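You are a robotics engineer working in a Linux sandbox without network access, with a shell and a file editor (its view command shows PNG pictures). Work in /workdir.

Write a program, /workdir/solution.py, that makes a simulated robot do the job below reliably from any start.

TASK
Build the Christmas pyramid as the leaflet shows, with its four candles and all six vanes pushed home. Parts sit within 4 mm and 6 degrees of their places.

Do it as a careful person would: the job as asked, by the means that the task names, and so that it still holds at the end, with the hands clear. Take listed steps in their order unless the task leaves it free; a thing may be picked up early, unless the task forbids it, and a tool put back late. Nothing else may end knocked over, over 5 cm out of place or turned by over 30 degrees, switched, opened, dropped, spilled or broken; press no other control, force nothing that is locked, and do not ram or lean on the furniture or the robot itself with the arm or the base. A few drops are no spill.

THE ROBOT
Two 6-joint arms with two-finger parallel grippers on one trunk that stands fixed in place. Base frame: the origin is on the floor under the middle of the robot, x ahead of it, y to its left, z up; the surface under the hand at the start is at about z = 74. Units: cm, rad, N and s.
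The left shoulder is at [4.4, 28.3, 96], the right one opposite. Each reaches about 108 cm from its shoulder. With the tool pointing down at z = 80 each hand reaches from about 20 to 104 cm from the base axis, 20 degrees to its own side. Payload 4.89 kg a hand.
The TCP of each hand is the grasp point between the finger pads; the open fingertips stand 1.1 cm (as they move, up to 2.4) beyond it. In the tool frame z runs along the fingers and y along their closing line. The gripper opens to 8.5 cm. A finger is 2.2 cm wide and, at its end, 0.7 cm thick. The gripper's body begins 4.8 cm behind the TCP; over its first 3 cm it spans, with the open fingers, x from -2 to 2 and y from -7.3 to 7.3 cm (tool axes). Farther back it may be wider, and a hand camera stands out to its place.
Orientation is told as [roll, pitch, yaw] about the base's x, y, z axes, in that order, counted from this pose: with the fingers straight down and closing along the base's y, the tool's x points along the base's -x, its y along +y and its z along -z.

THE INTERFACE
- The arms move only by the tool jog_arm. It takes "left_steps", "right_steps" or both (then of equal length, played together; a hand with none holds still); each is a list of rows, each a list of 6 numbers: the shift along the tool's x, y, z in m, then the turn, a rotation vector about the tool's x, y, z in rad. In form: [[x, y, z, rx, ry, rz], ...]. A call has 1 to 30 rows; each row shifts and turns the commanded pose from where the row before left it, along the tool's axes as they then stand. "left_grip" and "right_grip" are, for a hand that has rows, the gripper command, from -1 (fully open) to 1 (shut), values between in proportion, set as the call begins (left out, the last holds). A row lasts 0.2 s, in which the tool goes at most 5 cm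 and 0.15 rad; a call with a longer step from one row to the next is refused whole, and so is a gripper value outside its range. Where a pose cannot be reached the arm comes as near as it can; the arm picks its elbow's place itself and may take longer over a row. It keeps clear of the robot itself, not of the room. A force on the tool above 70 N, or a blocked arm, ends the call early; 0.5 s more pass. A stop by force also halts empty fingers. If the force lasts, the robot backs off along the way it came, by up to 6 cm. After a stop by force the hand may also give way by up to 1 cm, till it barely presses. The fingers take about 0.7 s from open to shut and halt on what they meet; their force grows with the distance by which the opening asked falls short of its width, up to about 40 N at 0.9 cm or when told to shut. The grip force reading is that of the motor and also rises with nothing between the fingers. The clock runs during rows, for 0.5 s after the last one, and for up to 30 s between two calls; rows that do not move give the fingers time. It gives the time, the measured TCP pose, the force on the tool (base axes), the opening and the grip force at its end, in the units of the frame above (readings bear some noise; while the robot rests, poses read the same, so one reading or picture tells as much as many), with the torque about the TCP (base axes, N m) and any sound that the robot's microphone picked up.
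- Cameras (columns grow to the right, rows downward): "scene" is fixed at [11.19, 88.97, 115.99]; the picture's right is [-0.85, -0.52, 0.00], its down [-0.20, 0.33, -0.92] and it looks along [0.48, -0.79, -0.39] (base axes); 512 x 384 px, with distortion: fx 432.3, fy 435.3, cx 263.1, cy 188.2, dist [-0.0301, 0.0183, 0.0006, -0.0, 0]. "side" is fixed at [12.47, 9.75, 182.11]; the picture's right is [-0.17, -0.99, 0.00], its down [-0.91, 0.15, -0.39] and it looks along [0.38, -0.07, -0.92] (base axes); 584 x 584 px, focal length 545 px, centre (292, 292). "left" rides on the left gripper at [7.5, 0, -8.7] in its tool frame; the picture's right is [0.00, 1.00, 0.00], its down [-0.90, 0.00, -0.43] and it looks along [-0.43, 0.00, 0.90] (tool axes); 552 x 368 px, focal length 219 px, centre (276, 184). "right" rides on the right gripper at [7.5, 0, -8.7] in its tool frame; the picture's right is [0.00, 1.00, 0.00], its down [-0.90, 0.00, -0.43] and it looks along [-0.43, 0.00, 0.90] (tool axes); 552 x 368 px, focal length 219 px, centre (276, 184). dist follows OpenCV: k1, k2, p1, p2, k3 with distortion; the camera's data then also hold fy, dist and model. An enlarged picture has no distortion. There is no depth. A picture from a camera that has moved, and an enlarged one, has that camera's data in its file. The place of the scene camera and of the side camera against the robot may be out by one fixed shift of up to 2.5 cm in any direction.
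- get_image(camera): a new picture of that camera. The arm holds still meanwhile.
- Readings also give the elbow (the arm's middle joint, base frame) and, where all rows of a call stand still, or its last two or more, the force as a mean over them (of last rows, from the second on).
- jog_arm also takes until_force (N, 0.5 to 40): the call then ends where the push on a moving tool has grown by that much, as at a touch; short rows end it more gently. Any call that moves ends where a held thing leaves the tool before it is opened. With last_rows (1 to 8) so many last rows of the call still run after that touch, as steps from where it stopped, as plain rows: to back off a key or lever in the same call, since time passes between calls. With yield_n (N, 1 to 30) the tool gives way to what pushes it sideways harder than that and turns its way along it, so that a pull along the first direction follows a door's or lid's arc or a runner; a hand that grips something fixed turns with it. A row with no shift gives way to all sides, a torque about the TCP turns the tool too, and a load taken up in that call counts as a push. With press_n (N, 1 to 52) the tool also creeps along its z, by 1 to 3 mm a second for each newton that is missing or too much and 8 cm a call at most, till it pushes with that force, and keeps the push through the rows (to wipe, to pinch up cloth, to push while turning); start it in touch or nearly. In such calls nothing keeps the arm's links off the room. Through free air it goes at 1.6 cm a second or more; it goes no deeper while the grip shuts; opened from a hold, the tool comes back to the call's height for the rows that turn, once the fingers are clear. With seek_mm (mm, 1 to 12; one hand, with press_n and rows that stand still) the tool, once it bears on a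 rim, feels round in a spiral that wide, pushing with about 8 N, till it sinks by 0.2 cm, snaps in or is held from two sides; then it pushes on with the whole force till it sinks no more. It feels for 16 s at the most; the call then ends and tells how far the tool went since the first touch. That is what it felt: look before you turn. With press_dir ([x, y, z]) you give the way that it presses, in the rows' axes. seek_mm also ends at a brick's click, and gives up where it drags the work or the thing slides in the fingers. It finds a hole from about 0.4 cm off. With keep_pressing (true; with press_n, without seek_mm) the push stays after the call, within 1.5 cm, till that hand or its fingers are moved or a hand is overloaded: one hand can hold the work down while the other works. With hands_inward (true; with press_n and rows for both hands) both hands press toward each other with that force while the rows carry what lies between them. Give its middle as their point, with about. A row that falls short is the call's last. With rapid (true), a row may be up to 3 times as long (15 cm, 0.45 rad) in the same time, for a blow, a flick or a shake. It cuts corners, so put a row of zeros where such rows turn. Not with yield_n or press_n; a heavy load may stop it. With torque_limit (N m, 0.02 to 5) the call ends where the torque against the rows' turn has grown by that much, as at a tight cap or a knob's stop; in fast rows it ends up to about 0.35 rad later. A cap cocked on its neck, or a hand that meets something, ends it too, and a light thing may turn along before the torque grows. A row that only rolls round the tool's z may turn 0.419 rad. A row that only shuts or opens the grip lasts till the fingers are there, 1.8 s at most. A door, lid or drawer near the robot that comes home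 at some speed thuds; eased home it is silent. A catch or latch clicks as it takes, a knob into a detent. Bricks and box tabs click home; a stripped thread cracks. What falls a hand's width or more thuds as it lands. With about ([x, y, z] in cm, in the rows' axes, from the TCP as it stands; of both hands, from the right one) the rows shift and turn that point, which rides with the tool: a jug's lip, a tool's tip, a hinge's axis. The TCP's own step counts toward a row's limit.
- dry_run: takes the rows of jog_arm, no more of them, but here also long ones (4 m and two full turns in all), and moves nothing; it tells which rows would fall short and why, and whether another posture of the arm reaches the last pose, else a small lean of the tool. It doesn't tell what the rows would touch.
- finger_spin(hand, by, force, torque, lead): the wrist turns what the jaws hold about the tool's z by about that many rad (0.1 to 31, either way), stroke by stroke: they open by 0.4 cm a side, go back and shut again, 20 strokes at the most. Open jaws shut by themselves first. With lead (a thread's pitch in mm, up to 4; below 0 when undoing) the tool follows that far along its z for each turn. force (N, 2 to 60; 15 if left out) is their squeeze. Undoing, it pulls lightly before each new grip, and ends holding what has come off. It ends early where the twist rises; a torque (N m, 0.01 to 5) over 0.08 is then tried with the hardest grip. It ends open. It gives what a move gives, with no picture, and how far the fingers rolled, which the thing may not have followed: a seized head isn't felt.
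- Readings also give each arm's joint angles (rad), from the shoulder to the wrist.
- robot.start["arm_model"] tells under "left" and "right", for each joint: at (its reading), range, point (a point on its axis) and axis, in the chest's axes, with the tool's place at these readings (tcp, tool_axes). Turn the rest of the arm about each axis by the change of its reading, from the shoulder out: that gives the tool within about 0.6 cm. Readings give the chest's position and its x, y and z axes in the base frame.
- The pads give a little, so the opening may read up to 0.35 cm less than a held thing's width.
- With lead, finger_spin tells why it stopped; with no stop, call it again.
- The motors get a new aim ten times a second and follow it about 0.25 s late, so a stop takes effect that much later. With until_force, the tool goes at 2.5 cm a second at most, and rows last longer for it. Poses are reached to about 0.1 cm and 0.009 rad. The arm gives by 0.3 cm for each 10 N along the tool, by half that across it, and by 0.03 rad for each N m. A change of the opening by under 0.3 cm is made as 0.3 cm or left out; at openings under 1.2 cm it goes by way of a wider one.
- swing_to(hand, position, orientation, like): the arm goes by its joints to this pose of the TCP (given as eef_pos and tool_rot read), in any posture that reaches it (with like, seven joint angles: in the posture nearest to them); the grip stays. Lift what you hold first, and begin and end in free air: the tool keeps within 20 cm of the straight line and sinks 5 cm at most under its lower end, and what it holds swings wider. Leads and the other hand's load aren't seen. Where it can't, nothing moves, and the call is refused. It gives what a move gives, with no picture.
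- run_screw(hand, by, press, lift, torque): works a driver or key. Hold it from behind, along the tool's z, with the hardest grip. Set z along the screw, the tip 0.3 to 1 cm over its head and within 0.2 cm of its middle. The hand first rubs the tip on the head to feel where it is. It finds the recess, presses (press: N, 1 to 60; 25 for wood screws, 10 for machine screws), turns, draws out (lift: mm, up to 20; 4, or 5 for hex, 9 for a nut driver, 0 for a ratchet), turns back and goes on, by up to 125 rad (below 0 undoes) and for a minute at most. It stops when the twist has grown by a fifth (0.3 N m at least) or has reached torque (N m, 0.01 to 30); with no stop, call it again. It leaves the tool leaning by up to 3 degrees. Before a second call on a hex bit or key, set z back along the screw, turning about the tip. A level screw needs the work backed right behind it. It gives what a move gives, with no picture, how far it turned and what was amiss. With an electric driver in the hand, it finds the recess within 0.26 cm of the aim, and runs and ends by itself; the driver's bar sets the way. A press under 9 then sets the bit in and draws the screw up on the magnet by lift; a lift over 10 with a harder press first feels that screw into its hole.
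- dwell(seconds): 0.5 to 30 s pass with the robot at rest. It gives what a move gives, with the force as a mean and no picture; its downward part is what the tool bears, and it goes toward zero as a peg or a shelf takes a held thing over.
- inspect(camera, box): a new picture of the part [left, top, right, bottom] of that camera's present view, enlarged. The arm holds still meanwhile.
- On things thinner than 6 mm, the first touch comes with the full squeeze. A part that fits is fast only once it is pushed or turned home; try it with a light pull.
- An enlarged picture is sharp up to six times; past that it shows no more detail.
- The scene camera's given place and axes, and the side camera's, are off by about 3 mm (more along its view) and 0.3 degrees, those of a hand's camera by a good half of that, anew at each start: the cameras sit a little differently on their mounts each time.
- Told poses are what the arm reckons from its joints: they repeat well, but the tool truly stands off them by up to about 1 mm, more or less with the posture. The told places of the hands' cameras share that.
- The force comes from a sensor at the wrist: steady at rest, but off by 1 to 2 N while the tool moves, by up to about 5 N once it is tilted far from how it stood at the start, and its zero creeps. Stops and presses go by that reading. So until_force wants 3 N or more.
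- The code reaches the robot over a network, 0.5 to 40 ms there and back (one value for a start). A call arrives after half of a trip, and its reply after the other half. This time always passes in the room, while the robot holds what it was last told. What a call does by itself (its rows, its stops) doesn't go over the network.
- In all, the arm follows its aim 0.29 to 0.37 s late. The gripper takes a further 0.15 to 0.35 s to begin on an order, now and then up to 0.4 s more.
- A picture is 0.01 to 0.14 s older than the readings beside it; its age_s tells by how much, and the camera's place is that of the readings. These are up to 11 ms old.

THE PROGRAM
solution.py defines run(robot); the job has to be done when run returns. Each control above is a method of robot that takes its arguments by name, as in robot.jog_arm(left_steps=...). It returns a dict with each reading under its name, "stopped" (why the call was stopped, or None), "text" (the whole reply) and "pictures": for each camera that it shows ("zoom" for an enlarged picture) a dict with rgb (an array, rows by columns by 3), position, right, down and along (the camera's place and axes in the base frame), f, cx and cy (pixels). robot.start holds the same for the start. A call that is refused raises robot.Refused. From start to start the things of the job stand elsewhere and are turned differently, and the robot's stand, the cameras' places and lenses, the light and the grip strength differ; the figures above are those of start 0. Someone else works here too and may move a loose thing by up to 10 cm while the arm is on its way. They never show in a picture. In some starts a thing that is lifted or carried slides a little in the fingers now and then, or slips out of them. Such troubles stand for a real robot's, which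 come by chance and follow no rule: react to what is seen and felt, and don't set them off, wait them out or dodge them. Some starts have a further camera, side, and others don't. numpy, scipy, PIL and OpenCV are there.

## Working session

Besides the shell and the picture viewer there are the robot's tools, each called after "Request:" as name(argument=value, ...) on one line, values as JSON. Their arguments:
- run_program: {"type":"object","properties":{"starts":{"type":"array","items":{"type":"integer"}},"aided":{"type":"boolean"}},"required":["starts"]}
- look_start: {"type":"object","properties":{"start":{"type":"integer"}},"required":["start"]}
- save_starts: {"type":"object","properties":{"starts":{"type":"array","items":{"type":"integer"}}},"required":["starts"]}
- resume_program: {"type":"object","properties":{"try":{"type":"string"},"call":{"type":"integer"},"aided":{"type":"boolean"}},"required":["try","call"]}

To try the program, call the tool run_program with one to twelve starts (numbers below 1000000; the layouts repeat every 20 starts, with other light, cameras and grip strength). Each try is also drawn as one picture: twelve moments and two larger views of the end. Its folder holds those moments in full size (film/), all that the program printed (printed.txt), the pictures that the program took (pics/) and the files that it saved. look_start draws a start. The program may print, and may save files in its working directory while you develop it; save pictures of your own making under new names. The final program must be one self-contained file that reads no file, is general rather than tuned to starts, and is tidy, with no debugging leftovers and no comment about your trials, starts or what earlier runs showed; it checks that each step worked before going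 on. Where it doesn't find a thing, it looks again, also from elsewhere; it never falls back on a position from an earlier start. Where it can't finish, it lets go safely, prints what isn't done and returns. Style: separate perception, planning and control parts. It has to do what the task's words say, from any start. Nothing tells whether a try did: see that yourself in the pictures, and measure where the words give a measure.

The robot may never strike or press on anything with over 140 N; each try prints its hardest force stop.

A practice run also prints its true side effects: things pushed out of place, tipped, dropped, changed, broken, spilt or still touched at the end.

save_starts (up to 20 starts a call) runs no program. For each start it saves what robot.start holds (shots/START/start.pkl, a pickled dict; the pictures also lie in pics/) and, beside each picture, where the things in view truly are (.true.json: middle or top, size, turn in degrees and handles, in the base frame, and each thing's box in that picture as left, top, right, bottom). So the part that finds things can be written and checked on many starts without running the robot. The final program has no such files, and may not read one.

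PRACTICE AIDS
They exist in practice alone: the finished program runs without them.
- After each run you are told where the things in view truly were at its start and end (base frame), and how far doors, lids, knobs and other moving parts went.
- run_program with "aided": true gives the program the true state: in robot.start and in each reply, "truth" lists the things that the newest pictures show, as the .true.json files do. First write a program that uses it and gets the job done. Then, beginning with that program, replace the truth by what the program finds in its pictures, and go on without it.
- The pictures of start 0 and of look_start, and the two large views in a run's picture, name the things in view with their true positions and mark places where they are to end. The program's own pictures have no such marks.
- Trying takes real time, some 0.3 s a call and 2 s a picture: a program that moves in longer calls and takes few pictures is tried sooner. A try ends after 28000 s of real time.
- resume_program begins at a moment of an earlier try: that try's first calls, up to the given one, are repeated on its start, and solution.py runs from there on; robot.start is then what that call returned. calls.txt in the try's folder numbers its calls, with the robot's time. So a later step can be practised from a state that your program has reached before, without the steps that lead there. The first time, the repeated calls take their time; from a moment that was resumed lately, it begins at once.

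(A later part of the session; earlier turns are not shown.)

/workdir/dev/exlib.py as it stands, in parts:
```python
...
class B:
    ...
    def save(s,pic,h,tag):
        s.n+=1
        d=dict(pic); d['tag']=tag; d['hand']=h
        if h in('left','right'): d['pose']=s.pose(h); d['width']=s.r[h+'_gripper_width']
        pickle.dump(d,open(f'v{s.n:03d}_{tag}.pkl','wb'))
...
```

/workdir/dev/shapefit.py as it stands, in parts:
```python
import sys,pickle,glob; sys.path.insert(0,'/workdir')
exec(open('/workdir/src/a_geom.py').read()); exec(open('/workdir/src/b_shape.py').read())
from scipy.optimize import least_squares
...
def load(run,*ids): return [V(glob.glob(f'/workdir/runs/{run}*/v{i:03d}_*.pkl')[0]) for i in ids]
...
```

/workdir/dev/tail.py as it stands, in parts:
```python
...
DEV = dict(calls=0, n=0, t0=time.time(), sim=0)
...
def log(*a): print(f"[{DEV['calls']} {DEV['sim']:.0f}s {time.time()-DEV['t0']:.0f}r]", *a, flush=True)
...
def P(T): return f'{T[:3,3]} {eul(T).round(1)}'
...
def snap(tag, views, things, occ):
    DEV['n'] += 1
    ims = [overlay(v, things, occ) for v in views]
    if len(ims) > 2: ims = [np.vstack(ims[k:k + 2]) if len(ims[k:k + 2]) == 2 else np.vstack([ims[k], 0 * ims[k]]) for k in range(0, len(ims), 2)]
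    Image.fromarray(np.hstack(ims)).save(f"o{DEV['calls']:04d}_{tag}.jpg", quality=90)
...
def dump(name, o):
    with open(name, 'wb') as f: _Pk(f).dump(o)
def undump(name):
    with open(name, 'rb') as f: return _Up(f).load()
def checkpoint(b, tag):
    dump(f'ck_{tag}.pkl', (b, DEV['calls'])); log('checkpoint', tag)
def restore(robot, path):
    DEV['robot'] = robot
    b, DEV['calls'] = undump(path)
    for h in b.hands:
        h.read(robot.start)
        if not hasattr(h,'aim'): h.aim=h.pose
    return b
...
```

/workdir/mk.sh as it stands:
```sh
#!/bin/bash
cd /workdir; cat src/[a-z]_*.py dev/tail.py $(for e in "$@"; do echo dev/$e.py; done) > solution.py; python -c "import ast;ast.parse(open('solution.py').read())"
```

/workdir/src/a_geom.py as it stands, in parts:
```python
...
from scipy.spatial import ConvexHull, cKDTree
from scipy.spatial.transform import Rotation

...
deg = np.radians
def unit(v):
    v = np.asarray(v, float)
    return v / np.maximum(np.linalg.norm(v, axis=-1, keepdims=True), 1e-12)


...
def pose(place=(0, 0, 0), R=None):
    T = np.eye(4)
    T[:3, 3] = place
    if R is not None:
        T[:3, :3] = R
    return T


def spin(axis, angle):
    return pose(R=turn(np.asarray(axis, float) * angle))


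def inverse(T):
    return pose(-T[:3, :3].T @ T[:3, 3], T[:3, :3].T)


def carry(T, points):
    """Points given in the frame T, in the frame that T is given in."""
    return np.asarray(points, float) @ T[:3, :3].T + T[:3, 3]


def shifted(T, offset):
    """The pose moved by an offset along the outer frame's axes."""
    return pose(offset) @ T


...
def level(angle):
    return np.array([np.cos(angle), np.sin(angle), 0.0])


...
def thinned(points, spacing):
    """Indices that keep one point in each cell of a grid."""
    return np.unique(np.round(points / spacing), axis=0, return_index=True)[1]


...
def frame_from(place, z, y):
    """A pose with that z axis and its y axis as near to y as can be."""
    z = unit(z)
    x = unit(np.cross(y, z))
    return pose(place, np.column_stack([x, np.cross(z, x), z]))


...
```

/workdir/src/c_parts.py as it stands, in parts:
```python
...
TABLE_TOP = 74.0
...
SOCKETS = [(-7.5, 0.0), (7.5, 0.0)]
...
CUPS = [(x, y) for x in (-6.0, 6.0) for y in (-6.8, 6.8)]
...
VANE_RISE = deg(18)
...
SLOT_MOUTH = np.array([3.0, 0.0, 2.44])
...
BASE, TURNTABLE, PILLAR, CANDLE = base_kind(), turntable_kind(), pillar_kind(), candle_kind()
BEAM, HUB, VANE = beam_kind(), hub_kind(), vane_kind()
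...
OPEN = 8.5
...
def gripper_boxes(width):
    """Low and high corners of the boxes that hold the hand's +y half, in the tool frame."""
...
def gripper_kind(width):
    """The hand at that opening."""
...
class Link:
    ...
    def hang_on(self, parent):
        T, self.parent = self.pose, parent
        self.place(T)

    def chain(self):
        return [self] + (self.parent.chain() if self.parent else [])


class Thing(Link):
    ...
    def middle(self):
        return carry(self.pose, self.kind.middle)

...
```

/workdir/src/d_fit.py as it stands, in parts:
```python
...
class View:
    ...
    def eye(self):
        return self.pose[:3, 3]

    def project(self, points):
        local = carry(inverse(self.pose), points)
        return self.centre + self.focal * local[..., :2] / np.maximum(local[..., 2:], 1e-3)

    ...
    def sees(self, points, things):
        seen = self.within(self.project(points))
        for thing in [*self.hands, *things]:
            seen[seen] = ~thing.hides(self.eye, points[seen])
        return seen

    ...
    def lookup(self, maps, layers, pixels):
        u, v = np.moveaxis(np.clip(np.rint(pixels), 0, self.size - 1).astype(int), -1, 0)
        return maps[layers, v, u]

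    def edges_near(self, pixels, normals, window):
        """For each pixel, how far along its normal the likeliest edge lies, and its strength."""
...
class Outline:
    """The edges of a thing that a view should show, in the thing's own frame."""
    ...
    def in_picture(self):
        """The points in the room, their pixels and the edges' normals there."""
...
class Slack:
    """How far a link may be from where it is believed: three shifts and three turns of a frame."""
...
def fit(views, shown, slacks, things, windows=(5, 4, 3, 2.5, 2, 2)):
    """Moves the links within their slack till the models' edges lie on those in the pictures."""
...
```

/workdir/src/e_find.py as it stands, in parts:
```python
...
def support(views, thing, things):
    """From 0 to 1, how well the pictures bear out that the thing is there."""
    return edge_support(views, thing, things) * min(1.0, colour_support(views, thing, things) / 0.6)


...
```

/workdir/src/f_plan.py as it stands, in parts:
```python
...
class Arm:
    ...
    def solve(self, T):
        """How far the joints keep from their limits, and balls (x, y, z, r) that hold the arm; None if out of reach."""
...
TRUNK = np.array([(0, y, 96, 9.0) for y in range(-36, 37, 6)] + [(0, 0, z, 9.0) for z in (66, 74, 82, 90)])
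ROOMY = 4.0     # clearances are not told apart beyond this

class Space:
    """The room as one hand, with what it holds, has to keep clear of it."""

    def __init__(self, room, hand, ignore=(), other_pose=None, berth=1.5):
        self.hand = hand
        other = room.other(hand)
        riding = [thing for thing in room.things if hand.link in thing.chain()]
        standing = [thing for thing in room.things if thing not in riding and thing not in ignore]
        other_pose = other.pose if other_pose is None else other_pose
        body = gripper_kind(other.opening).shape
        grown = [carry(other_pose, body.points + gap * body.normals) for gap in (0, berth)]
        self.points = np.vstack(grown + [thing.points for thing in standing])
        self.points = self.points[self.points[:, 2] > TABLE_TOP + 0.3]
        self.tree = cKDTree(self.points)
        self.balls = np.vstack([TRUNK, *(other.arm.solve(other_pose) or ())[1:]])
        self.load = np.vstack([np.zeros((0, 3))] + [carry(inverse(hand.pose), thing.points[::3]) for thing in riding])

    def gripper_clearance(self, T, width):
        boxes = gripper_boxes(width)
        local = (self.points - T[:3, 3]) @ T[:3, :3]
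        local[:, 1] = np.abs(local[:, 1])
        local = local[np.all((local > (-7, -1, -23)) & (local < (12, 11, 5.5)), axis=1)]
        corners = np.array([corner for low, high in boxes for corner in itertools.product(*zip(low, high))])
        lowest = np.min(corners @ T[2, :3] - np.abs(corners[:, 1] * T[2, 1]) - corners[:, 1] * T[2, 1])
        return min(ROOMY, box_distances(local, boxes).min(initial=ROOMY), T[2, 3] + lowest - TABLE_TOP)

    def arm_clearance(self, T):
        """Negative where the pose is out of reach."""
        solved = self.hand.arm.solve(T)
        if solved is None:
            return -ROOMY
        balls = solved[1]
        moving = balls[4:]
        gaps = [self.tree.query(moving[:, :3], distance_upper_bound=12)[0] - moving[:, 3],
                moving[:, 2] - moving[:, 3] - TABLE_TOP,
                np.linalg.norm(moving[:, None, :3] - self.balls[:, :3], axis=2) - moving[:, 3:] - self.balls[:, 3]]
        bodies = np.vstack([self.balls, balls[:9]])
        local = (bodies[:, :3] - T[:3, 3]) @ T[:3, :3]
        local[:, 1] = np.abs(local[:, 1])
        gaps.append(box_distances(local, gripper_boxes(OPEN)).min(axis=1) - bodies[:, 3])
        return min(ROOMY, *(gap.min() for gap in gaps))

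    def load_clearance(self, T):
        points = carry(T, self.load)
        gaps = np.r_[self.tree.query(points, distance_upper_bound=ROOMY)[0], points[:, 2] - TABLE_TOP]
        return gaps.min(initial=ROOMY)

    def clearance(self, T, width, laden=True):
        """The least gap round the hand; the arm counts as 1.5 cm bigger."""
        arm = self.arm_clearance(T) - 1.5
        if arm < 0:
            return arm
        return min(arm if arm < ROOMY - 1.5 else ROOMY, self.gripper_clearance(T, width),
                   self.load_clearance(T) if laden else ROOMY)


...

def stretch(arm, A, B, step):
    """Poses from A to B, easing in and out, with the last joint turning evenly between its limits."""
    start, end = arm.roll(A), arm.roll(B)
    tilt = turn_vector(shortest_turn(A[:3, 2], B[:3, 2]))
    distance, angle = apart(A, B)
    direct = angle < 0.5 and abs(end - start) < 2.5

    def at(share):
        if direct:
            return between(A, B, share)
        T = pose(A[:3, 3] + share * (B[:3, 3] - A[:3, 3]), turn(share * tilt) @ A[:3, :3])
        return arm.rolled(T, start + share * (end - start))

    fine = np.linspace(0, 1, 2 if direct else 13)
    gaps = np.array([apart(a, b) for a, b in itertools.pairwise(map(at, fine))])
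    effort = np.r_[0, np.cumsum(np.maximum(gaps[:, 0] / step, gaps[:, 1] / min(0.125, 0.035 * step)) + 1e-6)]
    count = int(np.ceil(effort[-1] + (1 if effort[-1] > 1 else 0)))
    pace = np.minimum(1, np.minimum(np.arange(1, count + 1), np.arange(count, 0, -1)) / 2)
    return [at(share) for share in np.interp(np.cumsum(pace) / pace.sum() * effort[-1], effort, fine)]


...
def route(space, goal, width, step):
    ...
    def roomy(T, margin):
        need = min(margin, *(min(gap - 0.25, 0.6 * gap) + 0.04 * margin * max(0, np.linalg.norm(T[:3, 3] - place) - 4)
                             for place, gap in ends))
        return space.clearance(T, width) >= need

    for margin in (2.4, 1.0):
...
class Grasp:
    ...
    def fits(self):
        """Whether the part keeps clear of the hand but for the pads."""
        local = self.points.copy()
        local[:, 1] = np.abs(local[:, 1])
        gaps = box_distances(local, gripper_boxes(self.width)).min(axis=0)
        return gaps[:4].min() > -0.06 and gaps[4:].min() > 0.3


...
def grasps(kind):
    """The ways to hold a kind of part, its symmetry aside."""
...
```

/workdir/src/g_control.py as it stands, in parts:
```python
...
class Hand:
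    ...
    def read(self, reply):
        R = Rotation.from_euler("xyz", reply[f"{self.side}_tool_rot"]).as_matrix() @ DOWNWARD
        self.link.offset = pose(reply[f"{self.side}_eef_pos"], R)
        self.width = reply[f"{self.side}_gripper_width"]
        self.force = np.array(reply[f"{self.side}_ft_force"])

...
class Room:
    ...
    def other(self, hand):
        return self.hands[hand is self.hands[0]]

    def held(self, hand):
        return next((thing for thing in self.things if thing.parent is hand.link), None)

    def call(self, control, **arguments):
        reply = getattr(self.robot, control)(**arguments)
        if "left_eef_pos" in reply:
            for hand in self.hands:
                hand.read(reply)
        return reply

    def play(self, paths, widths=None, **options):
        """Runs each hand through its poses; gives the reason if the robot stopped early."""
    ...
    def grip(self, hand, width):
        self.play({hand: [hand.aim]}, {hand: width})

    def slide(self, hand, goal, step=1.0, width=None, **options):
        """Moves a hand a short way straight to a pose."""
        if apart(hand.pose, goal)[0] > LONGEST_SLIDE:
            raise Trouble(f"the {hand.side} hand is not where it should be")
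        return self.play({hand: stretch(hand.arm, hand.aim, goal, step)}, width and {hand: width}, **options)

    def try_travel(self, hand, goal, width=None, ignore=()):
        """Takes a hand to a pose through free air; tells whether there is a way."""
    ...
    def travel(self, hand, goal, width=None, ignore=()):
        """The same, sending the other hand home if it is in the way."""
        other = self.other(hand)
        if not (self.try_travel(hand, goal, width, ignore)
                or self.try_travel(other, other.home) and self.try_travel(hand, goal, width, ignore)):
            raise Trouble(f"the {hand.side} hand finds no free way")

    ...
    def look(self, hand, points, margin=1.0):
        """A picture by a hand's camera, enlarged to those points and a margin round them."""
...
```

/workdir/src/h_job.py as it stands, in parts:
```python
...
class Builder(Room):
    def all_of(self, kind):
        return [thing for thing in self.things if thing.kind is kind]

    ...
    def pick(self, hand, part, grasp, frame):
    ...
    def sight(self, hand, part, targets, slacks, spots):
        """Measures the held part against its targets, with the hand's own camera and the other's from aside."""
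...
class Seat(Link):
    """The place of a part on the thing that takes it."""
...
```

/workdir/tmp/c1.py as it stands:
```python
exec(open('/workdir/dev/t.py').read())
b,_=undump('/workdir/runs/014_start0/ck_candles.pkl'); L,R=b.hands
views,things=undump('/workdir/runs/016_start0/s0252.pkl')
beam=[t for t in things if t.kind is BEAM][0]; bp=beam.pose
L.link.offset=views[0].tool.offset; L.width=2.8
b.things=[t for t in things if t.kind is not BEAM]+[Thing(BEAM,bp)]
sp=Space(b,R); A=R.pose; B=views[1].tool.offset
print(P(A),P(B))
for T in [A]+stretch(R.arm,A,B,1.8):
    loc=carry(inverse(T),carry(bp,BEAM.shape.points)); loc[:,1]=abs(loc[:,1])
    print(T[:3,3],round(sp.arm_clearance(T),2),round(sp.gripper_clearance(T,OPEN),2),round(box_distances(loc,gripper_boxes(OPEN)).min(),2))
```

```bash
cd /workdir; python - <<'E'
s=open('src/f_plan.py').read()
a=s.index('class Space:'); b=s.index('def stretch(')
s=s[:a]+'''class Space:
    """The room as one hand, with what it holds, has to keep clear of it."""

    def __init__(self, room, hand, ignore=(), other_pose=None, berth=1.5):
        self.hand, self.other, self.berth = hand, room.other(hand), berth
        self.other_pose = self.other.pose if other_pose is None else other_pose
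        riding = [thing for thing in room.things if hand.link in thing.chain()]
        standing = [thing for thing in room.things if thing not in riding and thing not in ignore]
        body = gripper_kind(self.other.opening).shape
        grown = [carry(self.other_pose, body.points + gap * body.normals) for gap in (0, berth)]
        self.points = np.vstack(grown + [thing.points for thing in standing])
        self.points = self.points[self.points[:, 2] > TABLE_TOP + 0.3]
        self.tree = cKDTree(self.points)
        self.balls = np.vstack([TRUNK, *(self.other.arm.solve(self.other_pose) or ())[1:]])
        self.load = np.vstack([np.zeros((0, 3))] + [carry(inverse(hand.pose), thing.points) for thing in riding])
        self.load = self.load[thinned(self.load, 0.7)]

    def gripper_clearance(self, T, width):
        corners = np.array([corner for low, high in gripper_boxes(width) for corner in itertools.product(*zip(low, high))])
        lowest = np.min(corners[:, ::2] @ T[2, :3:2] - np.abs(corners[:, 1] * T[2, 1]))
        near = self.points[self.tree.query_ball_point(carry(T, (2, 0, -9)), 18)]
        return min(gap_to_hand(near, T, width).min(initial=ROOMY), T[2, 3] + lowest - TABLE_TOP)

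    def arm_clearance(self, T):
        """Negative where the pose is out of reach."""
        solved = self.hand.arm.solve(T)
        if solved is None:
            return -ROOMY
        moving, bodies = solved[1][4:], np.vstack([self.balls, solved[1][:9]])
        gaps = [self.tree.query(moving[:, :3], distance_upper_bound=12)[0] - moving[:, 3],
                moving[:, 2] - moving[:, 3] - TABLE_TOP,
                cdist(moving[:, :3], self.balls[:, :3]) - moving[:, 3:] - self.balls[:, 3],
                gap_to_hand(bodies[:, :3], T, OPEN) - bodies[:, 3]]
        return min(gap.min() for gap in gaps)

    def load_clearance(self, T):
        points = carry(T, self.load)
        gaps = [self.tree.query(points, distance_upper_bound=ROOMY + 0.5)[0] - 0.5, points[:, 2] - TABLE_TOP,
                gap_to_hand(points, self.other_pose, self.other.opening) - self.berth,
                cdist(points, self.balls[:, :3]) - self.balls[:, 3] - 1.5]
        return min(gap.min(initial=ROOMY) for gap in gaps)

    def clearance(self, T, width, laden=True):
        """The least gap round the hand; the arm counts as 1.5 cm bigger."""
        arm = self.arm_clearance(T) - 1.5
        if arm < 0:
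            return arm
        return min(arm, self.gripper_clearance(T, width), self.load_clearance(T) if laden else ROOMY)


def box_distances(points, boxes):
    """The distance of each point of the tool frame from each of the hand's boxes, negative inside."""
    points = np.column_stack([points[:, 0], np.abs(points[:, 1]), points[:, 2]])[:, None]
    beyond = np.maximum(boxes[:, 0] - points, points - boxes[:, 1])
    return np.linalg.norm(np.maximum(beyond, 0), axis=2) + np.minimum(beyond.max(axis=2), 0)


def gap_to_hand(points, T, width):
    return box_distances(carry(inverse(T), points), gripper_boxes(width)).min(axis=1)


'''+s[b:]
s=s.replace('''        need = min(margin, *(min(gap - 0.25, 0.6 * gap) + 0.04 * margin * max(0, np.linalg.norm(T[:3, 3] - place) - 4)
                             for place, gap in ends))
        return space.clearance(T, width) >= need
''','''        needs = [margin]
        for place, gap in ends:
            away = np.linalg.norm(T[:3, 3] - place)
            needs.append(min(0.6 * max(gap, 0.1), gap - 0.2 + 0.2 * away) + 0.04 * margin * max(0, away - 4))
        return space.clearance(T, width) >= min(needs)
''')
s=s.replace('''        local = self.points.copy()
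        local[:, 1] = np.abs(local[:, 1])
        gaps = box_distances(local, gripper_boxes(self.width)).min(axis=0)
''','''        gaps = box_distances(self.points, gripper_boxes(self.width)).min(axis=0)
''')
open('src/f_plan.py','w').write(s)
s=open('src/a_geom.py').read()
s=s.replace("from scipy.spatial.transform","from scipy.spatial.distance import cdist\nfrom scipy.spatial.transform")
open('src/a_geom.py','w').write(s)
E
cat >> tmp/c1.py <<'E'
t=time.time()
for i in range(100): sp.clearance(A,OPEN)
print((time.time()-t)*10,'ms'); t=time.time()
for i in range(100): sp.clearance(R.home,OPEN)
print((time.time()-t)*10,'ms')
E
python tmp/c1.py | tail -4; ./mk.sh put e4
```

```text
[ 41.563 -11.499 100.022] 8.67 1.96 4.01
[ 41.745 -11.745 100.774] 8.61 1.91 4.82
3.8214540481567383 ms
0.4546666145324707 ms
```

Request:
resume_program(try="014_start0", call=242)

```text
start 0: the program ran to its end; ended at 397 s after 62 calls; force stops 0; side effects: none; picture: runs/017_start0/film.png
truly, at the start (base frame, cm): pyramid base middle [47.8, -2.6, 75.7], turned -86.0 degrees; pyramid turntable middle [66.8, 38.4, 82.2], turned 115.0 degrees; turned pillar middle [60.8, 22.9, 81.3], turned -179.0 degrees; turned pillar middle [61.0, 16.4, 81.3], turned -179.0 degrees; thin candle middle [47.5, 34.6, 78.3], turned -179.0 degrees; thin candle middle [47.7, 28.4, 78.3], turned -179.0 degrees; thin candle middle [47.8, 22.2, 78.3], turned -179.0 degrees; thin candle middle [48.0, 16.0, 78.3], turned -179.0 degrees; cross beam middle [43.1, 47.1, 74.6], turned 3.0 degrees; rotor hub middle [37.4, -30.7, 77.5], turned 148.0 degrees; rotor vane middle [44.9, -26.4, 78.0], turned 104.0 degrees; rotor vane middle [51.9, -24.6, 78.0], turned 104.0 degrees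; rotor vane middle [58.9, -22.9, 78.0], turned 104.0 degrees; rotor vane middle [47.8, -38.0, 78.0], turned -76.0 degrees; rotor vane middle [54.8, -36.3, 78.0], turned -76.0 degrees; rotor vane middle [61.8, -34.6, 78.0], turned -76.0 degrees
truly, at the end (base frame, cm): pyramid base middle [48.0, -2.7, 75.7], turned -86.0 degrees; pyramid turntable middle [48.0, -2.7, 84.2], turned 71.0 degrees; turned pillar middle [48.5, -10.1, 82.5], turned -72.0 degrees; turned pillar middle [47.5, 4.9, 82.5], turned 139.0 degrees; thin candle middle [41.6, -9.1, 79.5], turned 125.0 degrees; thin candle middle [55.1, -8.2, 79.5], turned 168.0 degrees; thin candle middle [54.4, 3.8, 79.5], turned 167.0 degrees; thin candle middle [40.8, 2.9, 79.5], turned -173.0 degrees; cross beam middle [48.0, -2.6, 88.1], turned -86.0 degrees; rotor hub middle [48.0, -2.6, 92.9], turned -173.0 degrees; rotor vane middle [44.9, -26.4, 78.0], turned 104.0 degrees; rotor vane middle [51.9, -24.6, 78.0], turned 104.0 degrees; rotor vane middle [58.9, -22.9, 78.0], turned 104.0 degrees; rotor vane middle [47.8, -38.0, 78.0], turned -76.0 degrees; rotor vane middle [54.8, -36.3, 78.0], turned -76.0 degrees; rotor vane middle [61.8, -34.5, 78.0], turned -76.0 degrees
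[242 0s 1r] pick beam left [42.948 47.039 74.766] [0.7 0.4 3. ] grasp [0.  0.  2.4] [180.   0. 180.]
[244 319s 4r] refine 0.99 [ 0.133  0.089 -0.19 ] [-0.1 -0.   0. ]
[248 324s 10r] picked 2.8 [-0.1  0.2 -0.6]
[248 324s 10r]   [no way] left [43.04 47.14 79.59] [ 179.5   -0.3 -176.7] -> [44.339 -2.61  97.052] [179.8   0.7  93.5]
[253 337s 28r] sight inhand [-0.038 -0.001  0.031] [ 0.2 -0.6  0.2] slacks [array([ 0.074, -0.062, -0.167,  0.005, -0.007,  0.004]), array([-0.004,  0.026,  0.02 , -0.002, -0.002,  0.   ])] sup [0.9, 0.89, 0.98, 0.79]
[253 337s 28r] lean [-0.053 -0.034  0.02 ]
[262 346s 41r] probe 0.29:0.6/0.6 0.61:0.3/0.6 0.85:0.7/0.4 1.15:0.4/0.3 1.49:0.5/0.4 1.79:0.6/0.3 2.10:0.3/0.2 2.36:0.2/0.4
[272 355s 55r] probe 0.33:-0.2/0.6 0.62:0.1/0.4 0.96:0.2/0.1 1.20:-0.1/0.2 1.52:-0.3/0.6 1.84:-0.3/0.1 2.14:-0.4/0.4 2.23:3.9/0.7 2.23:11.1/0.7
[272 355s 55r] end [-0.015 -0.016  0.033] [  0.1  -0.1 180. ]
[275 359s 59r] checkpoint beam
[275 359s 60r] pick hub right [ 37.21  -30.719  74.793] [ 1.2 -1.  10. ] grasp [0.  0.  5.9] [180.   0. 180.]
[277 364s 64r] refine 0.89 [ 0.054 -0.016 -0.048] [-0.9  1.7 -0.1]
[281 370s 70r] picked 1.48 [ 0.3  0.3 -0.3]
[281 370s 70r]   [no way] right [ 37.45 -30.82  83.21] [-179.8   -0.7  174.9] -> [51.07  -7.041 99.502] [-179.8   -0.2 -146.2]
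[286 380s 82r] sight inhand [ 0.017 -0.059 -0.058] [-1.  -0.1  0.1] slacks [array([-0.13 ,  0.112,  0.056,  0.001, -0.   ,  0.001]), array([-0.014, -0.012,  0.028,  0.003,  0.   ,  0.   ])] sup [0.88, 0.96, 0.9, 0.74]
[301 394s 104r] probe 0.30:0.4/0.2 0.49:0.7/0.1 0.71:1.0/0.6 1.03:-0.2/0.4 1.26:0.2/0.6 1.49:0.4/0.3 1.70:0.4/0.5 2.07:0.1/0.7 2.29:-0.2/0.8 2.48:0.6/1.1 2.71:0.9/1.1 2.80:5.2/0.8 2.80:9.9/1.2 2.81:16.5/1.3
[301 394s 104r] end [-0.012 -0.104 -0.274] [ -0.1  -0.2 -44.8]
[304 397s 108r] checkpoint hub
```

```bash
cd /workdir; cat > dev/v1.py <<'E'
SLOT = pose(SLOT_MOUTH) @ spin(Y, -VANE_RISE)
def hub_yaw(b, hub, views):
    T0 = hub.pose; sc = []
    for a in np.arange(-30, 30, 2.):
        hub.place(T0 @ spin(Z, deg(a)))
        tot = []
        for v in views:
            for tw in HUB.twins:
                F = hub.pose @ tw @ SLOT
                if unit(v.eye - F[:3, 3]) @ F[:3, 0] < .35: continue
                i = carry(F, [(0, y, z) for y in (-.3, 0, .3) for z in (-.15, 0, .15)]); o = carry(F, [(0, y, z) for y in (-.75, .75) for z in (-.15, 0, .15)])
                if v.sees(np.vstack([i, o]), [t for t in b.things if t is not hub]).all():
                    tot.append(v.lookup(v.lab[None, ..., 0], 0, v.project(o)).mean() - v.lookup(v.lab[None, ..., 0], 0, v.project(i)).mean())
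        sc.append(np.mean(tot) if tot else 0)
    log('yaw', np.round(sc)); hub.place(T0 @ spin(Z, deg(-30 + 2 * np.argmax(sc))))
@guarded
def run(robot):
    b = restore(robot, '/workdir/runs/017_start0/ck_hub.pkl')
    base, = b.all_of(BASE); hub, = b.all_of(HUB); L, R = b.hands
    hub.offset[:3, 3] = (0, 0, 16.25)
    v = b.look(L, hub.points); hub_yaw(b, hub, [v]); fit([v], [hub], [Slack(hub, .1, (.01, .01, .05))], b.things)
    snap('hub', [v], [hub], b.things)
    tw = min(HUB.twins, key=lambda t: (hub.pose @ t)[:3, 0] @ level(deg(110)))
    seat = Seat(VANE, tw @ SLOT, hub, X); seat.twins = [np.eye(4)]
    vane = max(b.all_of(VANE), key=lambda t: t.middle[1])
    hand = R
    frame = max([vane.pose @ t for t in VANE.twins], key=lambda T: T[2, 2])
    grasp = [g for g in grasps(VANE) if g.tool[0, 0] > 0 and abs(g.tool[2, 3] - 2.1) < .01][0]
    b.pick(hand, vane, grasp, frame); log('picked', hand.width, hand.force)
    goal = lambda out: shifted(seat.pose @ inverse(vane.offset), out * seat.outward)
    b.travel(hand, goal(3.2))
    spots = np.vstack([carry(seat.pose, [(0, y, z) for y in (-1, 1) for z in (-.7, .7)]), carry(vane.pose, [(-2, 0, 0), (-1, 0, 0), (0, 0, .5), (3, 0, 0)]), carry(hub.pose, [(0, 0, 5), (0, 0, 1)])])
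    o0 = vane.offset; sl = [Slack(hub, .1, (.015, .015, .05))]
    views = b.sight(hand, vane, [hub], sl, spots)
    log('sight', 'inhand', P(vane.offset @ inverse(o0)), 'slacks', [s.taken for s in sl], 'sup', [round(float(support([v], t, b.things)), 2) for v in views for t in [vane, hub]])
    snap('sight_vane', views, [hub, vane], b.things); dump(f"s{DEV['calls']:04d}.pkl", (views, b.things))
    b.seat = seat; checkpoint(b, 'hover')
    b.slide(hand, goal(2.3), .5)
    for k in range(23):
        b.play({hand: [goal(2.2 - .1 * k)]}); hand.aim = goal(2.2 - .1 * k)
        if k == 0: f0 = hand.force
        f = (hand.force - f0) @ seat.pose[:3, :3]
        log((inverse(seat.pose) @ vane.pose)[:3, 3], f)
        if k % 6 == 3 or np.linalg.norm(f) > 3: snap('in', [b.look(h, spots) for h in (R, L)], [hub, vane], b.things)
        if np.linalg.norm(f) > 3: break
    checkpoint(b, 'in')
E
./mk.sh put v1
```

```text
(no output)
```

Request:
resume_program(try="017_start0", call=304)

```text
start 0: the program ran to its end; ended at 442 s after 45 calls; force stops 0; side effects: py vane2 is still touched; picture: runs/018_start0/film.png
truly, at the start (base frame, cm): pyramid base middle [47.8, -2.6, 75.7], turned -86.0 degrees; pyramid turntable middle [66.8, 38.4, 82.2], turned 115.0 degrees; turned pillar middle [60.8, 22.9, 81.3], turned -179.0 degrees; turned pillar middle [61.0, 16.4, 81.3], turned -179.0 degrees; thin candle middle [47.5, 34.6, 78.3], turned -179.0 degrees; thin candle middle [47.7, 28.4, 78.3], turned -179.0 degrees; thin candle middle [47.8, 22.2, 78.3], turned -179.0 degrees; thin candle middle [48.0, 16.0, 78.3], turned -179.0 degrees; cross beam middle [43.1, 47.1, 74.6], turned 3.0 degrees; rotor hub middle [37.4, -30.7, 77.5],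 turned 148.0 degrees; rotor vane middle [44.9, -26.4, 78.0], turned 104.0 degrees; rotor vane middle [51.9, -24.6, 78.0], turned 104.0 degrees; rotor vane middle [58.9, -22.9, 78.0], turned 104.0 degrees; rotor vane middle [47.8, -38.0, 78.0], turned -76.0 degrees; rotor vane middle [54.8, -36.3, 78.0], turned -76.0 degrees; rotor vane middle [61.8, -34.6, 78.0], turned -76.0 degrees
truly, at the end (base frame, cm): pyramid base middle [48.0, -2.7, 75.7], turned -86.0 degrees; pyramid turntable middle [48.0, -2.7, 84.2], turned 71.0 degrees; turned pillar middle [48.5, -10.1, 82.5], turned -72.0 degrees; turned pillar middle [47.5, 4.9, 82.5], turned 139.0 degrees; thin candle middle [41.6, -9.1, 79.5], turned 125.0 degrees; thin candle middle [55.1, -8.2, 79.5], turned 168.0 degrees; thin candle middle [54.4, 3.8, 79.5], turned 167.0 degrees; thin candle middle [40.8, 2.9, 79.5], turned -173.0 degrees; cross beam middle [48.0, -2.6, 88.1], turned -86.0 degrees; rotor hub middle [48.0, -2.6, 92.9], turned -173.0 degrees; rotor vane middle [45.0, -26.3, 78.0], turned 104.0 degrees; rotor vane middle [52.0, -24.6, 78.0], turned 104.0 degrees; rotor vane middle [52.0, -7.9, 93.8], turned -53.0 degrees; rotor vane middle [47.9, -38.0, 78.0], turned -76.0 degrees; rotor vane middle [54.9, -36.2, 78.0], turned -76.0 degrees; rotor vane middle [61.9, -34.5, 78.0], turned -76.0 degrees
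[305 0s 92r] yaw [-1. -6. -7. -8. -6. -4.  1. -2. -1. -0.  1.  1. -3. -2. -3. -3. -0. -1. -2.  0.  5.  9. 17. 20. 21. 16.  9.  7.  1. -0.]
[311 408s 101r] picked 1.2 [ 0.8  0.4 -0.3]
[311 408s 101r]   [no way] right [ 59.02 -23.26  80.09] [177.9 -16.5 104.2] -> [52.083 -7.957 95.896] [-179.9  -17.7  -52.7]
[317 422s 115r] sight inhand [-0.057  0.018  0.041] [ 0.5  0.5 -0.2] slacks [array([-0.039,  0.049, -0.024,  0.003, -0.002,  0.001])] sup [0.66, 0.73, 0.35, 0.98]
[317 422s 115r] checkpoint hover
[319 424s 118r] [ 2.263 -0.018  0.098] [0. 0. 0.]
[320 425s 119r] [ 2.141  0.02  -0.01 ] [-0.491 -0.057 -0.159]
[321 426s 120r] [2.052 0.029 0.018] [-0.03  -0.    -0.095]
[322 427s 121r] [1.934 0.008 0.066] [ 0.16  -0.481  0.055]
[325 428s 123r] [ 1.844 -0.079  0.094] [0.222 0.098 0.035]
[326 428s 124r] [ 1.721 -0.042  0.028] [-0.021  0.342  0.321]
[327 429s 125r] [ 1.618 -0.064  0.05 ] [-0.223  0.024  0.49 ]
[328 430s 125r] [ 1.524 -0.041  0.07 ] [0.133 0.141 0.482]
[329 431s 126r] [ 1.436 -0.046  0.097] [0.06  0.    0.191]
[330 432s 127r] [ 1.298 -0.025  0.025] [ 0.184 -0.2    0.257]
[333 432s 129r] [ 1.203 -0.016  0.035] [ 0.219  0.177 -0.174]
[334 433s 130r] [1.114 0.007 0.073] [0.358 0.038 0.202]
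[335 434s 131r] [1.011 0.014 0.105] [0.1   0.22  0.178]
[336 435s 132r] [0.867 0.034 0.015] [ 0.23  -0.261  0.138]
[337 436s 134r] [ 0.767 -0.051  0.036] [ 0.447 -0.005 -0.246]
[338 436s 135r] [ 0.767 -0.051  0.036] [ 0.441  0.276 -0.14 ]
[341 437s 137r] [ 0.683 -0.042  0.083] [0.415 0.118 0.183]
[342 438s 138r] [ 0.473 -0.046  0.055] [-0.109  0.963  0.557]
[343 439s 139r] [ 0.431 -0.038  0.069] [0.024 0.281 0.201]
[344 440s 140r] [ 0.363 -0.011  0.079] [-0.148  0.621  0.045]
[345 441s 142r] [ 0.247 -0.019  0.064] [0.16  0.22  0.368]
[346 441s 143r] [ 0.177 -0.008  0.107] [-0.381  0.383 -0.09 ]
[349 442s 145r] [0.061 0.031 0.018] [-0.421  0.163 -0.077]
[349 442s 145r] checkpoint in
```

```bash
cd /workdir; d=$(ls -d runs/* | tail -1); ls $d; python - <<E
from PIL import Image; import glob
fs=sorted(glob.glob('$d/o*.jpg')); fs=[f for f in fs if 'sight' in f]+fs[-1:]
M=Image.new('RGB',(1104,368*len(fs)))
for k,f in enumerate(fs): M.paste(Image.open(f),(0,368*k))
M.save('/workdir/tmp/a.png')
E
```

```text
calls.txt
ck_hover.pkl
ck_in.pkl
film
film.png
o0305_hub.jpg
o0317_sight_vane.jpg
o0324_in.jpg
o0332_in.jpg
o0340_in.jpg
o0348_in.jpg
pics
printed.txt
s0317.pkl
solution.py
```

View /workdir/tmp/a.png

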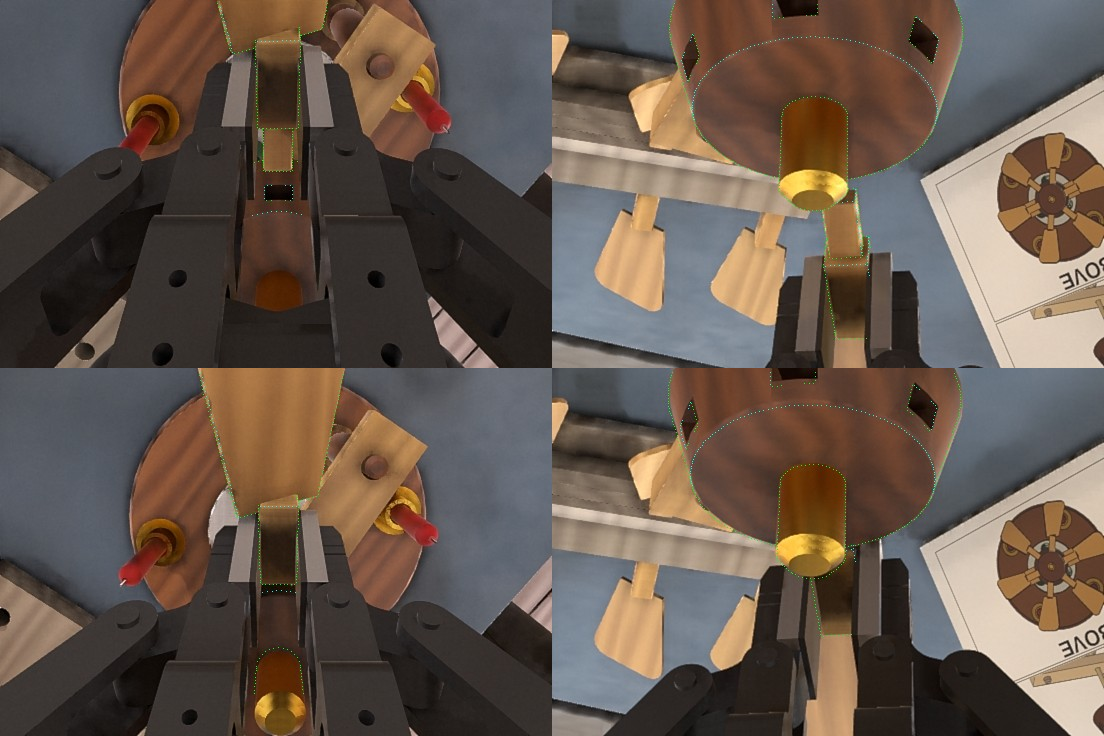

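```bash
cd /workdir; cat > dev/v2.py <<'E'
@guarded
def run(robot):
    b = restore(robot, '/workdir/runs/018_start0/ck_in.pkl')
    base, = b.all_of(BASE); hub, = b.all_of(HUB); L, R = b.hands
    seat = b.seat; vane = b.held(R); out = seat.outward
    spots = np.vstack([carry(seat.pose, [(0, y, z) for y in (-1, 1) for z in (-.7, .7)]), carry(vane.pose, [(-2, 0, 0), (-1, 0, 0), (0, 0, .5), (3, 0, 0)]), carry(hub.pose, [(0, 0, 5), (0, 0, 1)])])
    def steps(xs, limit):
        f0 = R.force; o = []
        for x in xs:
            G = shifted(seat.pose @ inverse(vane.offset), x * out)
            b.play({R: [G, G, G]}); R.aim = G
            f = (R.force - f0) @ seat.pose[:3, :3]
            o.append(f'{(inverse(seat.pose) @ vane.pose)[0,3]:.2f}:{f[0]:.1f}')
            if np.linalg.norm(f) > limit: break
        log(' '.join(o))
    steps([0, -.1, -.2, -.3, -.4, -.5, -.6], 3.0)
    snap('in', [b.look(h, spots) for h in (R, L)], [hub, vane], b.things)
    steps([0, .1, .2, .3, .4, .6], 3)
    away = -unit(out * (1, 1, 0)); z = -np.sin(deg(60)) * away - np.cos(deg(60)) * Z
    G = frame_from(carry(hub.pose, (0, 0, 4.35)) - 1.8 * z, z, np.cross(Z, away))
    if G[2, 0] > 0: G = G @ spin(Z, np.pi)
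    sp = Space(b, L, [hub], berth=0); log('clr', sp.clearance(G, 3), sp.clearance(G @ pose((0, 0, -6)), 3), P(L.pose), P(G))
    b.grip(L, 3.2)
    assert b.try_travel(L, G @ pose((0, 0, -6)))
    b.slide(L, G, .6, until_force=5); b.grip(L, 0); log('brace', L.width, L.force, R.force)
    steps(np.arange(.5, -2.2, -.15), 24); log(L.force)
    snap('in', [b.look(h, spots) for h in (R, L)], [hub, vane], b.things)
    steps(np.arange(-.6, 1, .15), 35)
    steps([.6, .3, 0, -.1], 5)
    b.grip(L, 3.2); b.slide(L, G @ pose((0, 0, -6)), 1.0)
    vane.hang_on(hub); b.grip(R, 2.6); b.slide(R, R.pose @ pose((0, 0, -6)), 1.0)
    snap('in', [b.look(h, spots) for h in (R, L)], [hub, vane], b.things)
    b.call('dwell', seconds=20)
    snap('in', [b.look(h, spots) for h in (R, L)], [hub, vane], b.things)
E
./mk.sh put v2
```

```text
(no output)
```

Request:
resume_program(try="018_start0", call=349)

```text
start 0: the program ran to its end; ended at 522 s after 53 calls; force stops 0; side effects: none; picture: runs/019_start0/film.png
truly, at the start (base frame, cm): pyramid base middle [47.8, -2.6, 75.7], turned -86.0 degrees; pyramid turntable middle [66.8, 38.4, 82.2], turned 115.0 degrees; turned pillar middle [60.8, 22.9, 81.3], turned -179.0 degrees; turned pillar middle [61.0, 16.4, 81.3], turned -179.0 degrees; thin candle middle [47.5, 34.6, 78.3], turned -179.0 degrees; thin candle middle [47.7, 28.4, 78.3], turned -179.0 degrees; thin candle middle [47.8, 22.2, 78.3], turned -179.0 degrees; thin candle middle [48.0, 16.0, 78.3], turned -179.0 degrees; cross beam middle [43.1, 47.1, 74.6], turned 3.0 degrees; rotor hub middle [37.4, -30.7, 77.5], turned 148.0 degrees; rotor vane middle [44.9, -26.4, 78.0], turned 104.0 degrees; rotor vane middle [51.9, -24.6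, 78.0], turned 104.0 degrees; rotor vane middle [58.9, -22.9, 78.0], turned 104.0 degrees; rotor vane middle [47.8, -38.0, 78.0], turned -76.0 degrees; rotor vane middle [54.8, -36.3, 78.0], turned -76.0 degrees; rotor vane middle [61.8, -34.6, 78.0], turned -76.0 degrees
truly, at the end (base frame, cm): pyramid base middle [48.0, -2.6, 75.7], turned -86.0 degrees; pyramid turntable middle [48.0, -2.6, 84.2], turned 71.0 degrees; turned pillar middle [48.5, -10.1, 82.5], turned -72.0 degrees; turned pillar middle [47.5, 4.8, 82.5], turned 139.0 degrees; thin candle middle [41.6, -9.1, 79.5], turned 125.0 degrees; thin candle middle [55.1, -8.2, 79.5], turned 168.0 degrees; thin candle middle [54.4, 3.8, 79.5], turned 167.0 degrees; thin candle middle [40.8, 2.9, 79.5], turned -173.0 degrees; cross beam middle [48.0, -2.6, 88.1], turned -86.0 degrees; rotor hub middle [48.0, -2.6, 92.9], turned -173.0 degrees; rotor vane middle [45.0, -26.3, 78.0], turned 104.0 degrees; rotor vane middle [52.0, -24.6, 78.0], turned 104.0 degrees; rotor vane middle [52.0, -7.9, 93.5], turned -53.0 degrees; rotor vane middle [47.9, -38.0, 78.0], turned -76.0 degrees; rotor vane middle [54.9, -36.2, 78.0], turned -76.0 degrees; rotor vane middle [61.9, -34.5, 78.0], turned -76.0 degrees
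[354 448s 63r] 0.06:0.2 -0.05:0.2 -0.13:0.3 -0.23:1.5 -0.31:1.9
[358 451s 68r] -0.02:-1.7 0.08:-2.1
[358 451s 68r] clr 1.2510814689371352 3.480273877223405 [ 44.8    3.87 103.39] [-179.8   32.7  120.3] [47.035 -1.426 95.313] [180.   60.  127.3]
[362 460s 84r] brace 1.48 [-0.3  1.7  3.8] [-0.4  0.1  1.3]
[376 477s 124r] 0.57:-0.1 0.46:-0.2 0.22:0.1 0.11:0.4 -0.02:2.0 -0.11:5.5 -0.14:6.9 -0.18:8.9 -0.28:12.1 -0.36:15.0 -0.39:17.7 -0.44:19.4 -0.52:22.7 -0.59:25.3
[376 477s 124r] [-10.6  18.    6.4]
[389 490s 154r] -0.23:-16.2 -0.20:-17.6 -0.13:-21.0 -0.06:-22.8 0.03:-26.6 0.22:-25.9 0.33:-26.8 0.50:-25.5 0.62:-25.9 0.78:-25.7 0.89:-25.5
[393 495s 163r] 0.67:-0.2 0.37:0.3 0.04:0.8 -0.02:1.5
```

```bash
cd /workdir; d=$(ls -d runs/* | tail -1); ls $d; python - <<E
from PIL import Image; import glob
fs=sorted(glob.glob('$d/o*.jpg')); fs=fs[1:]
M=Image.new('RGB',(1104,368*len(fs)))
for k,f in enumerate(fs): M.paste(Image.open(f),(0,368*k))
M.save('/workdir/tmp/a.png')
E
```

```text
calls.txt
film
film.png
o0356_in.jpg
o0378_in.jpg
o0399_in.jpg
o0402_in.jpg
pics
printed.txt
solution.py
```

View /workdir/tmp/a.png

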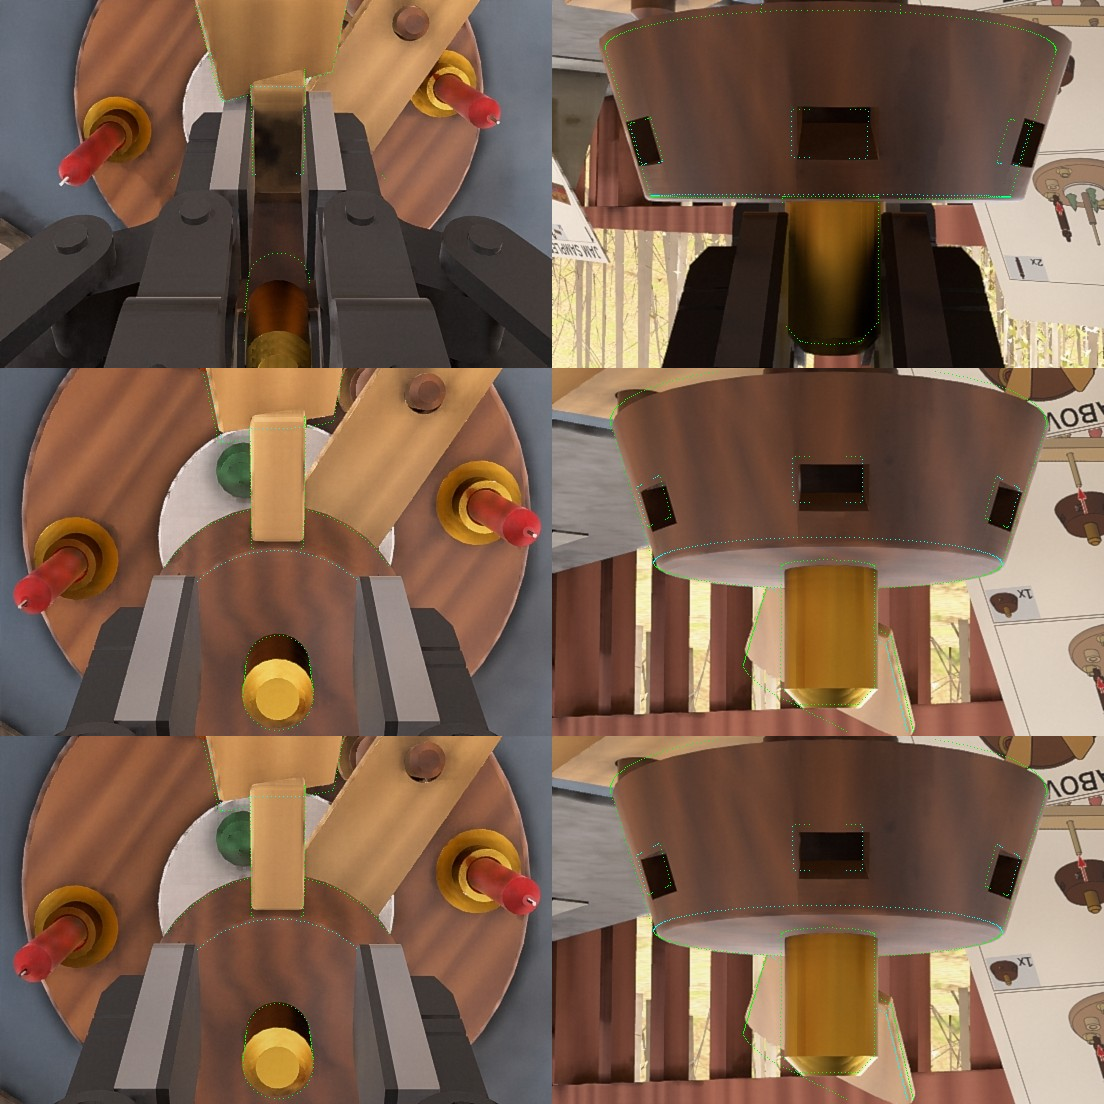

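```bash
cd /workdir; python - <<'E'
import json,glob
zs=set()
for f in glob.glob('shots/*/pics/*.true.json'):
    for t in json.load(open(f))['things']:
        if t['name']=='pyramid base': zs.add(t['centre'][2])
print(zs)
E
cat > tmp/c2.py <<'E'
exec(open('/workdir/dev/t.py').read())
# residual of the base's rims, by rim, over the saved close views
import collections
acc=collections.defaultdict(list)
for f in sorted(glob.glob('/workdir/runs/01[0147]*/s0*.pkl')):
    views,things=undump(f); base=[t for t in things if t.kind is BASE][0]
    for v in views:
        o=Outline(v,base,things,4)
        if len(o)<10: continue
        pts,px,n=o.in_picture(); off,st=v.edges_near(px,n,4)
        loc=o.points
        cen=np.array([(0,0)]+SOCKETS+CUPS); 
        for p,w,q,nn,of,s in zip(loc,pts,px,n,off,st):
            if s<2: continue
            for c in cen:
                for rim in BASE.shape.rims:
                    if abs(rim[0]-c[0])+abs(rim[1]-c[1])<1e-6 and abs(p[2]-rim[2])<1e-6 and abs(np.hypot(*(p[:2]-c))-rim[3])<1e-6:
                        rad=base.pose[:3,:3]@np.r_[unit(p[:2]-c),0]
                        acc[(rim[3],rim[2])].append(((v.project(w+.01*rad)-q)@nn*100,(v.project(w+.01*Z)-q)@nn*100,of))
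for k,a in sorted(acc.items()):
    a=np.array(a); w=np.ones(len(a))
    for _ in range(5):
        x=np.linalg.lstsq(a[:,:2]*w[:,None],a[:,2]*w,rcond=None)[0]; r=a[:,2]-a[:,:2]@x; w=1/np.sqrt(1+(r/.7)**2)
    print(k,len(a),'dr,dz',x,'mad',np.median(abs(r)).round(2))
E
python tmp/c2.py
```

```text
{75.7}
(0.7, 3.38) 345 dr,dz [ 0.006 -0.076] mad 0.4
(0.715, 3.18) 877 dr,dz [ 0.009 -0.069] mad 0.49
(1.16, 2.0) 634 dr,dz [-0.012 -0.155] mad 0.37
(1.16, 3.18) 1338 dr,dz [-0.007  0.021] mad 0.32
(1.2, 1.9) 31 dr,dz [ 0.007 -0.041] mad 0.15
(1.5, 1.9) 294 dr,dz [-0.004 -0.093] mad 0.24
(1.5, 3.38) 875 dr,dz [0.001 0.024] mad 0.46
(1.88, 1.9) 1023 dr,dz [0.007 0.095] mad 0.24
(1.88, 2.0) 1982 dr,dz [0.011 0.001] mad 0.27
(11.2, 1.9) 2262 dr,dz [-0.009 -0.018] mad 0.57
(11.6, 0) 116 dr,dz [0.001 0.257] mad 0.42
(11.6, 1.2) 985 dr,dz [-0.003  0.008] mad 0.31
```

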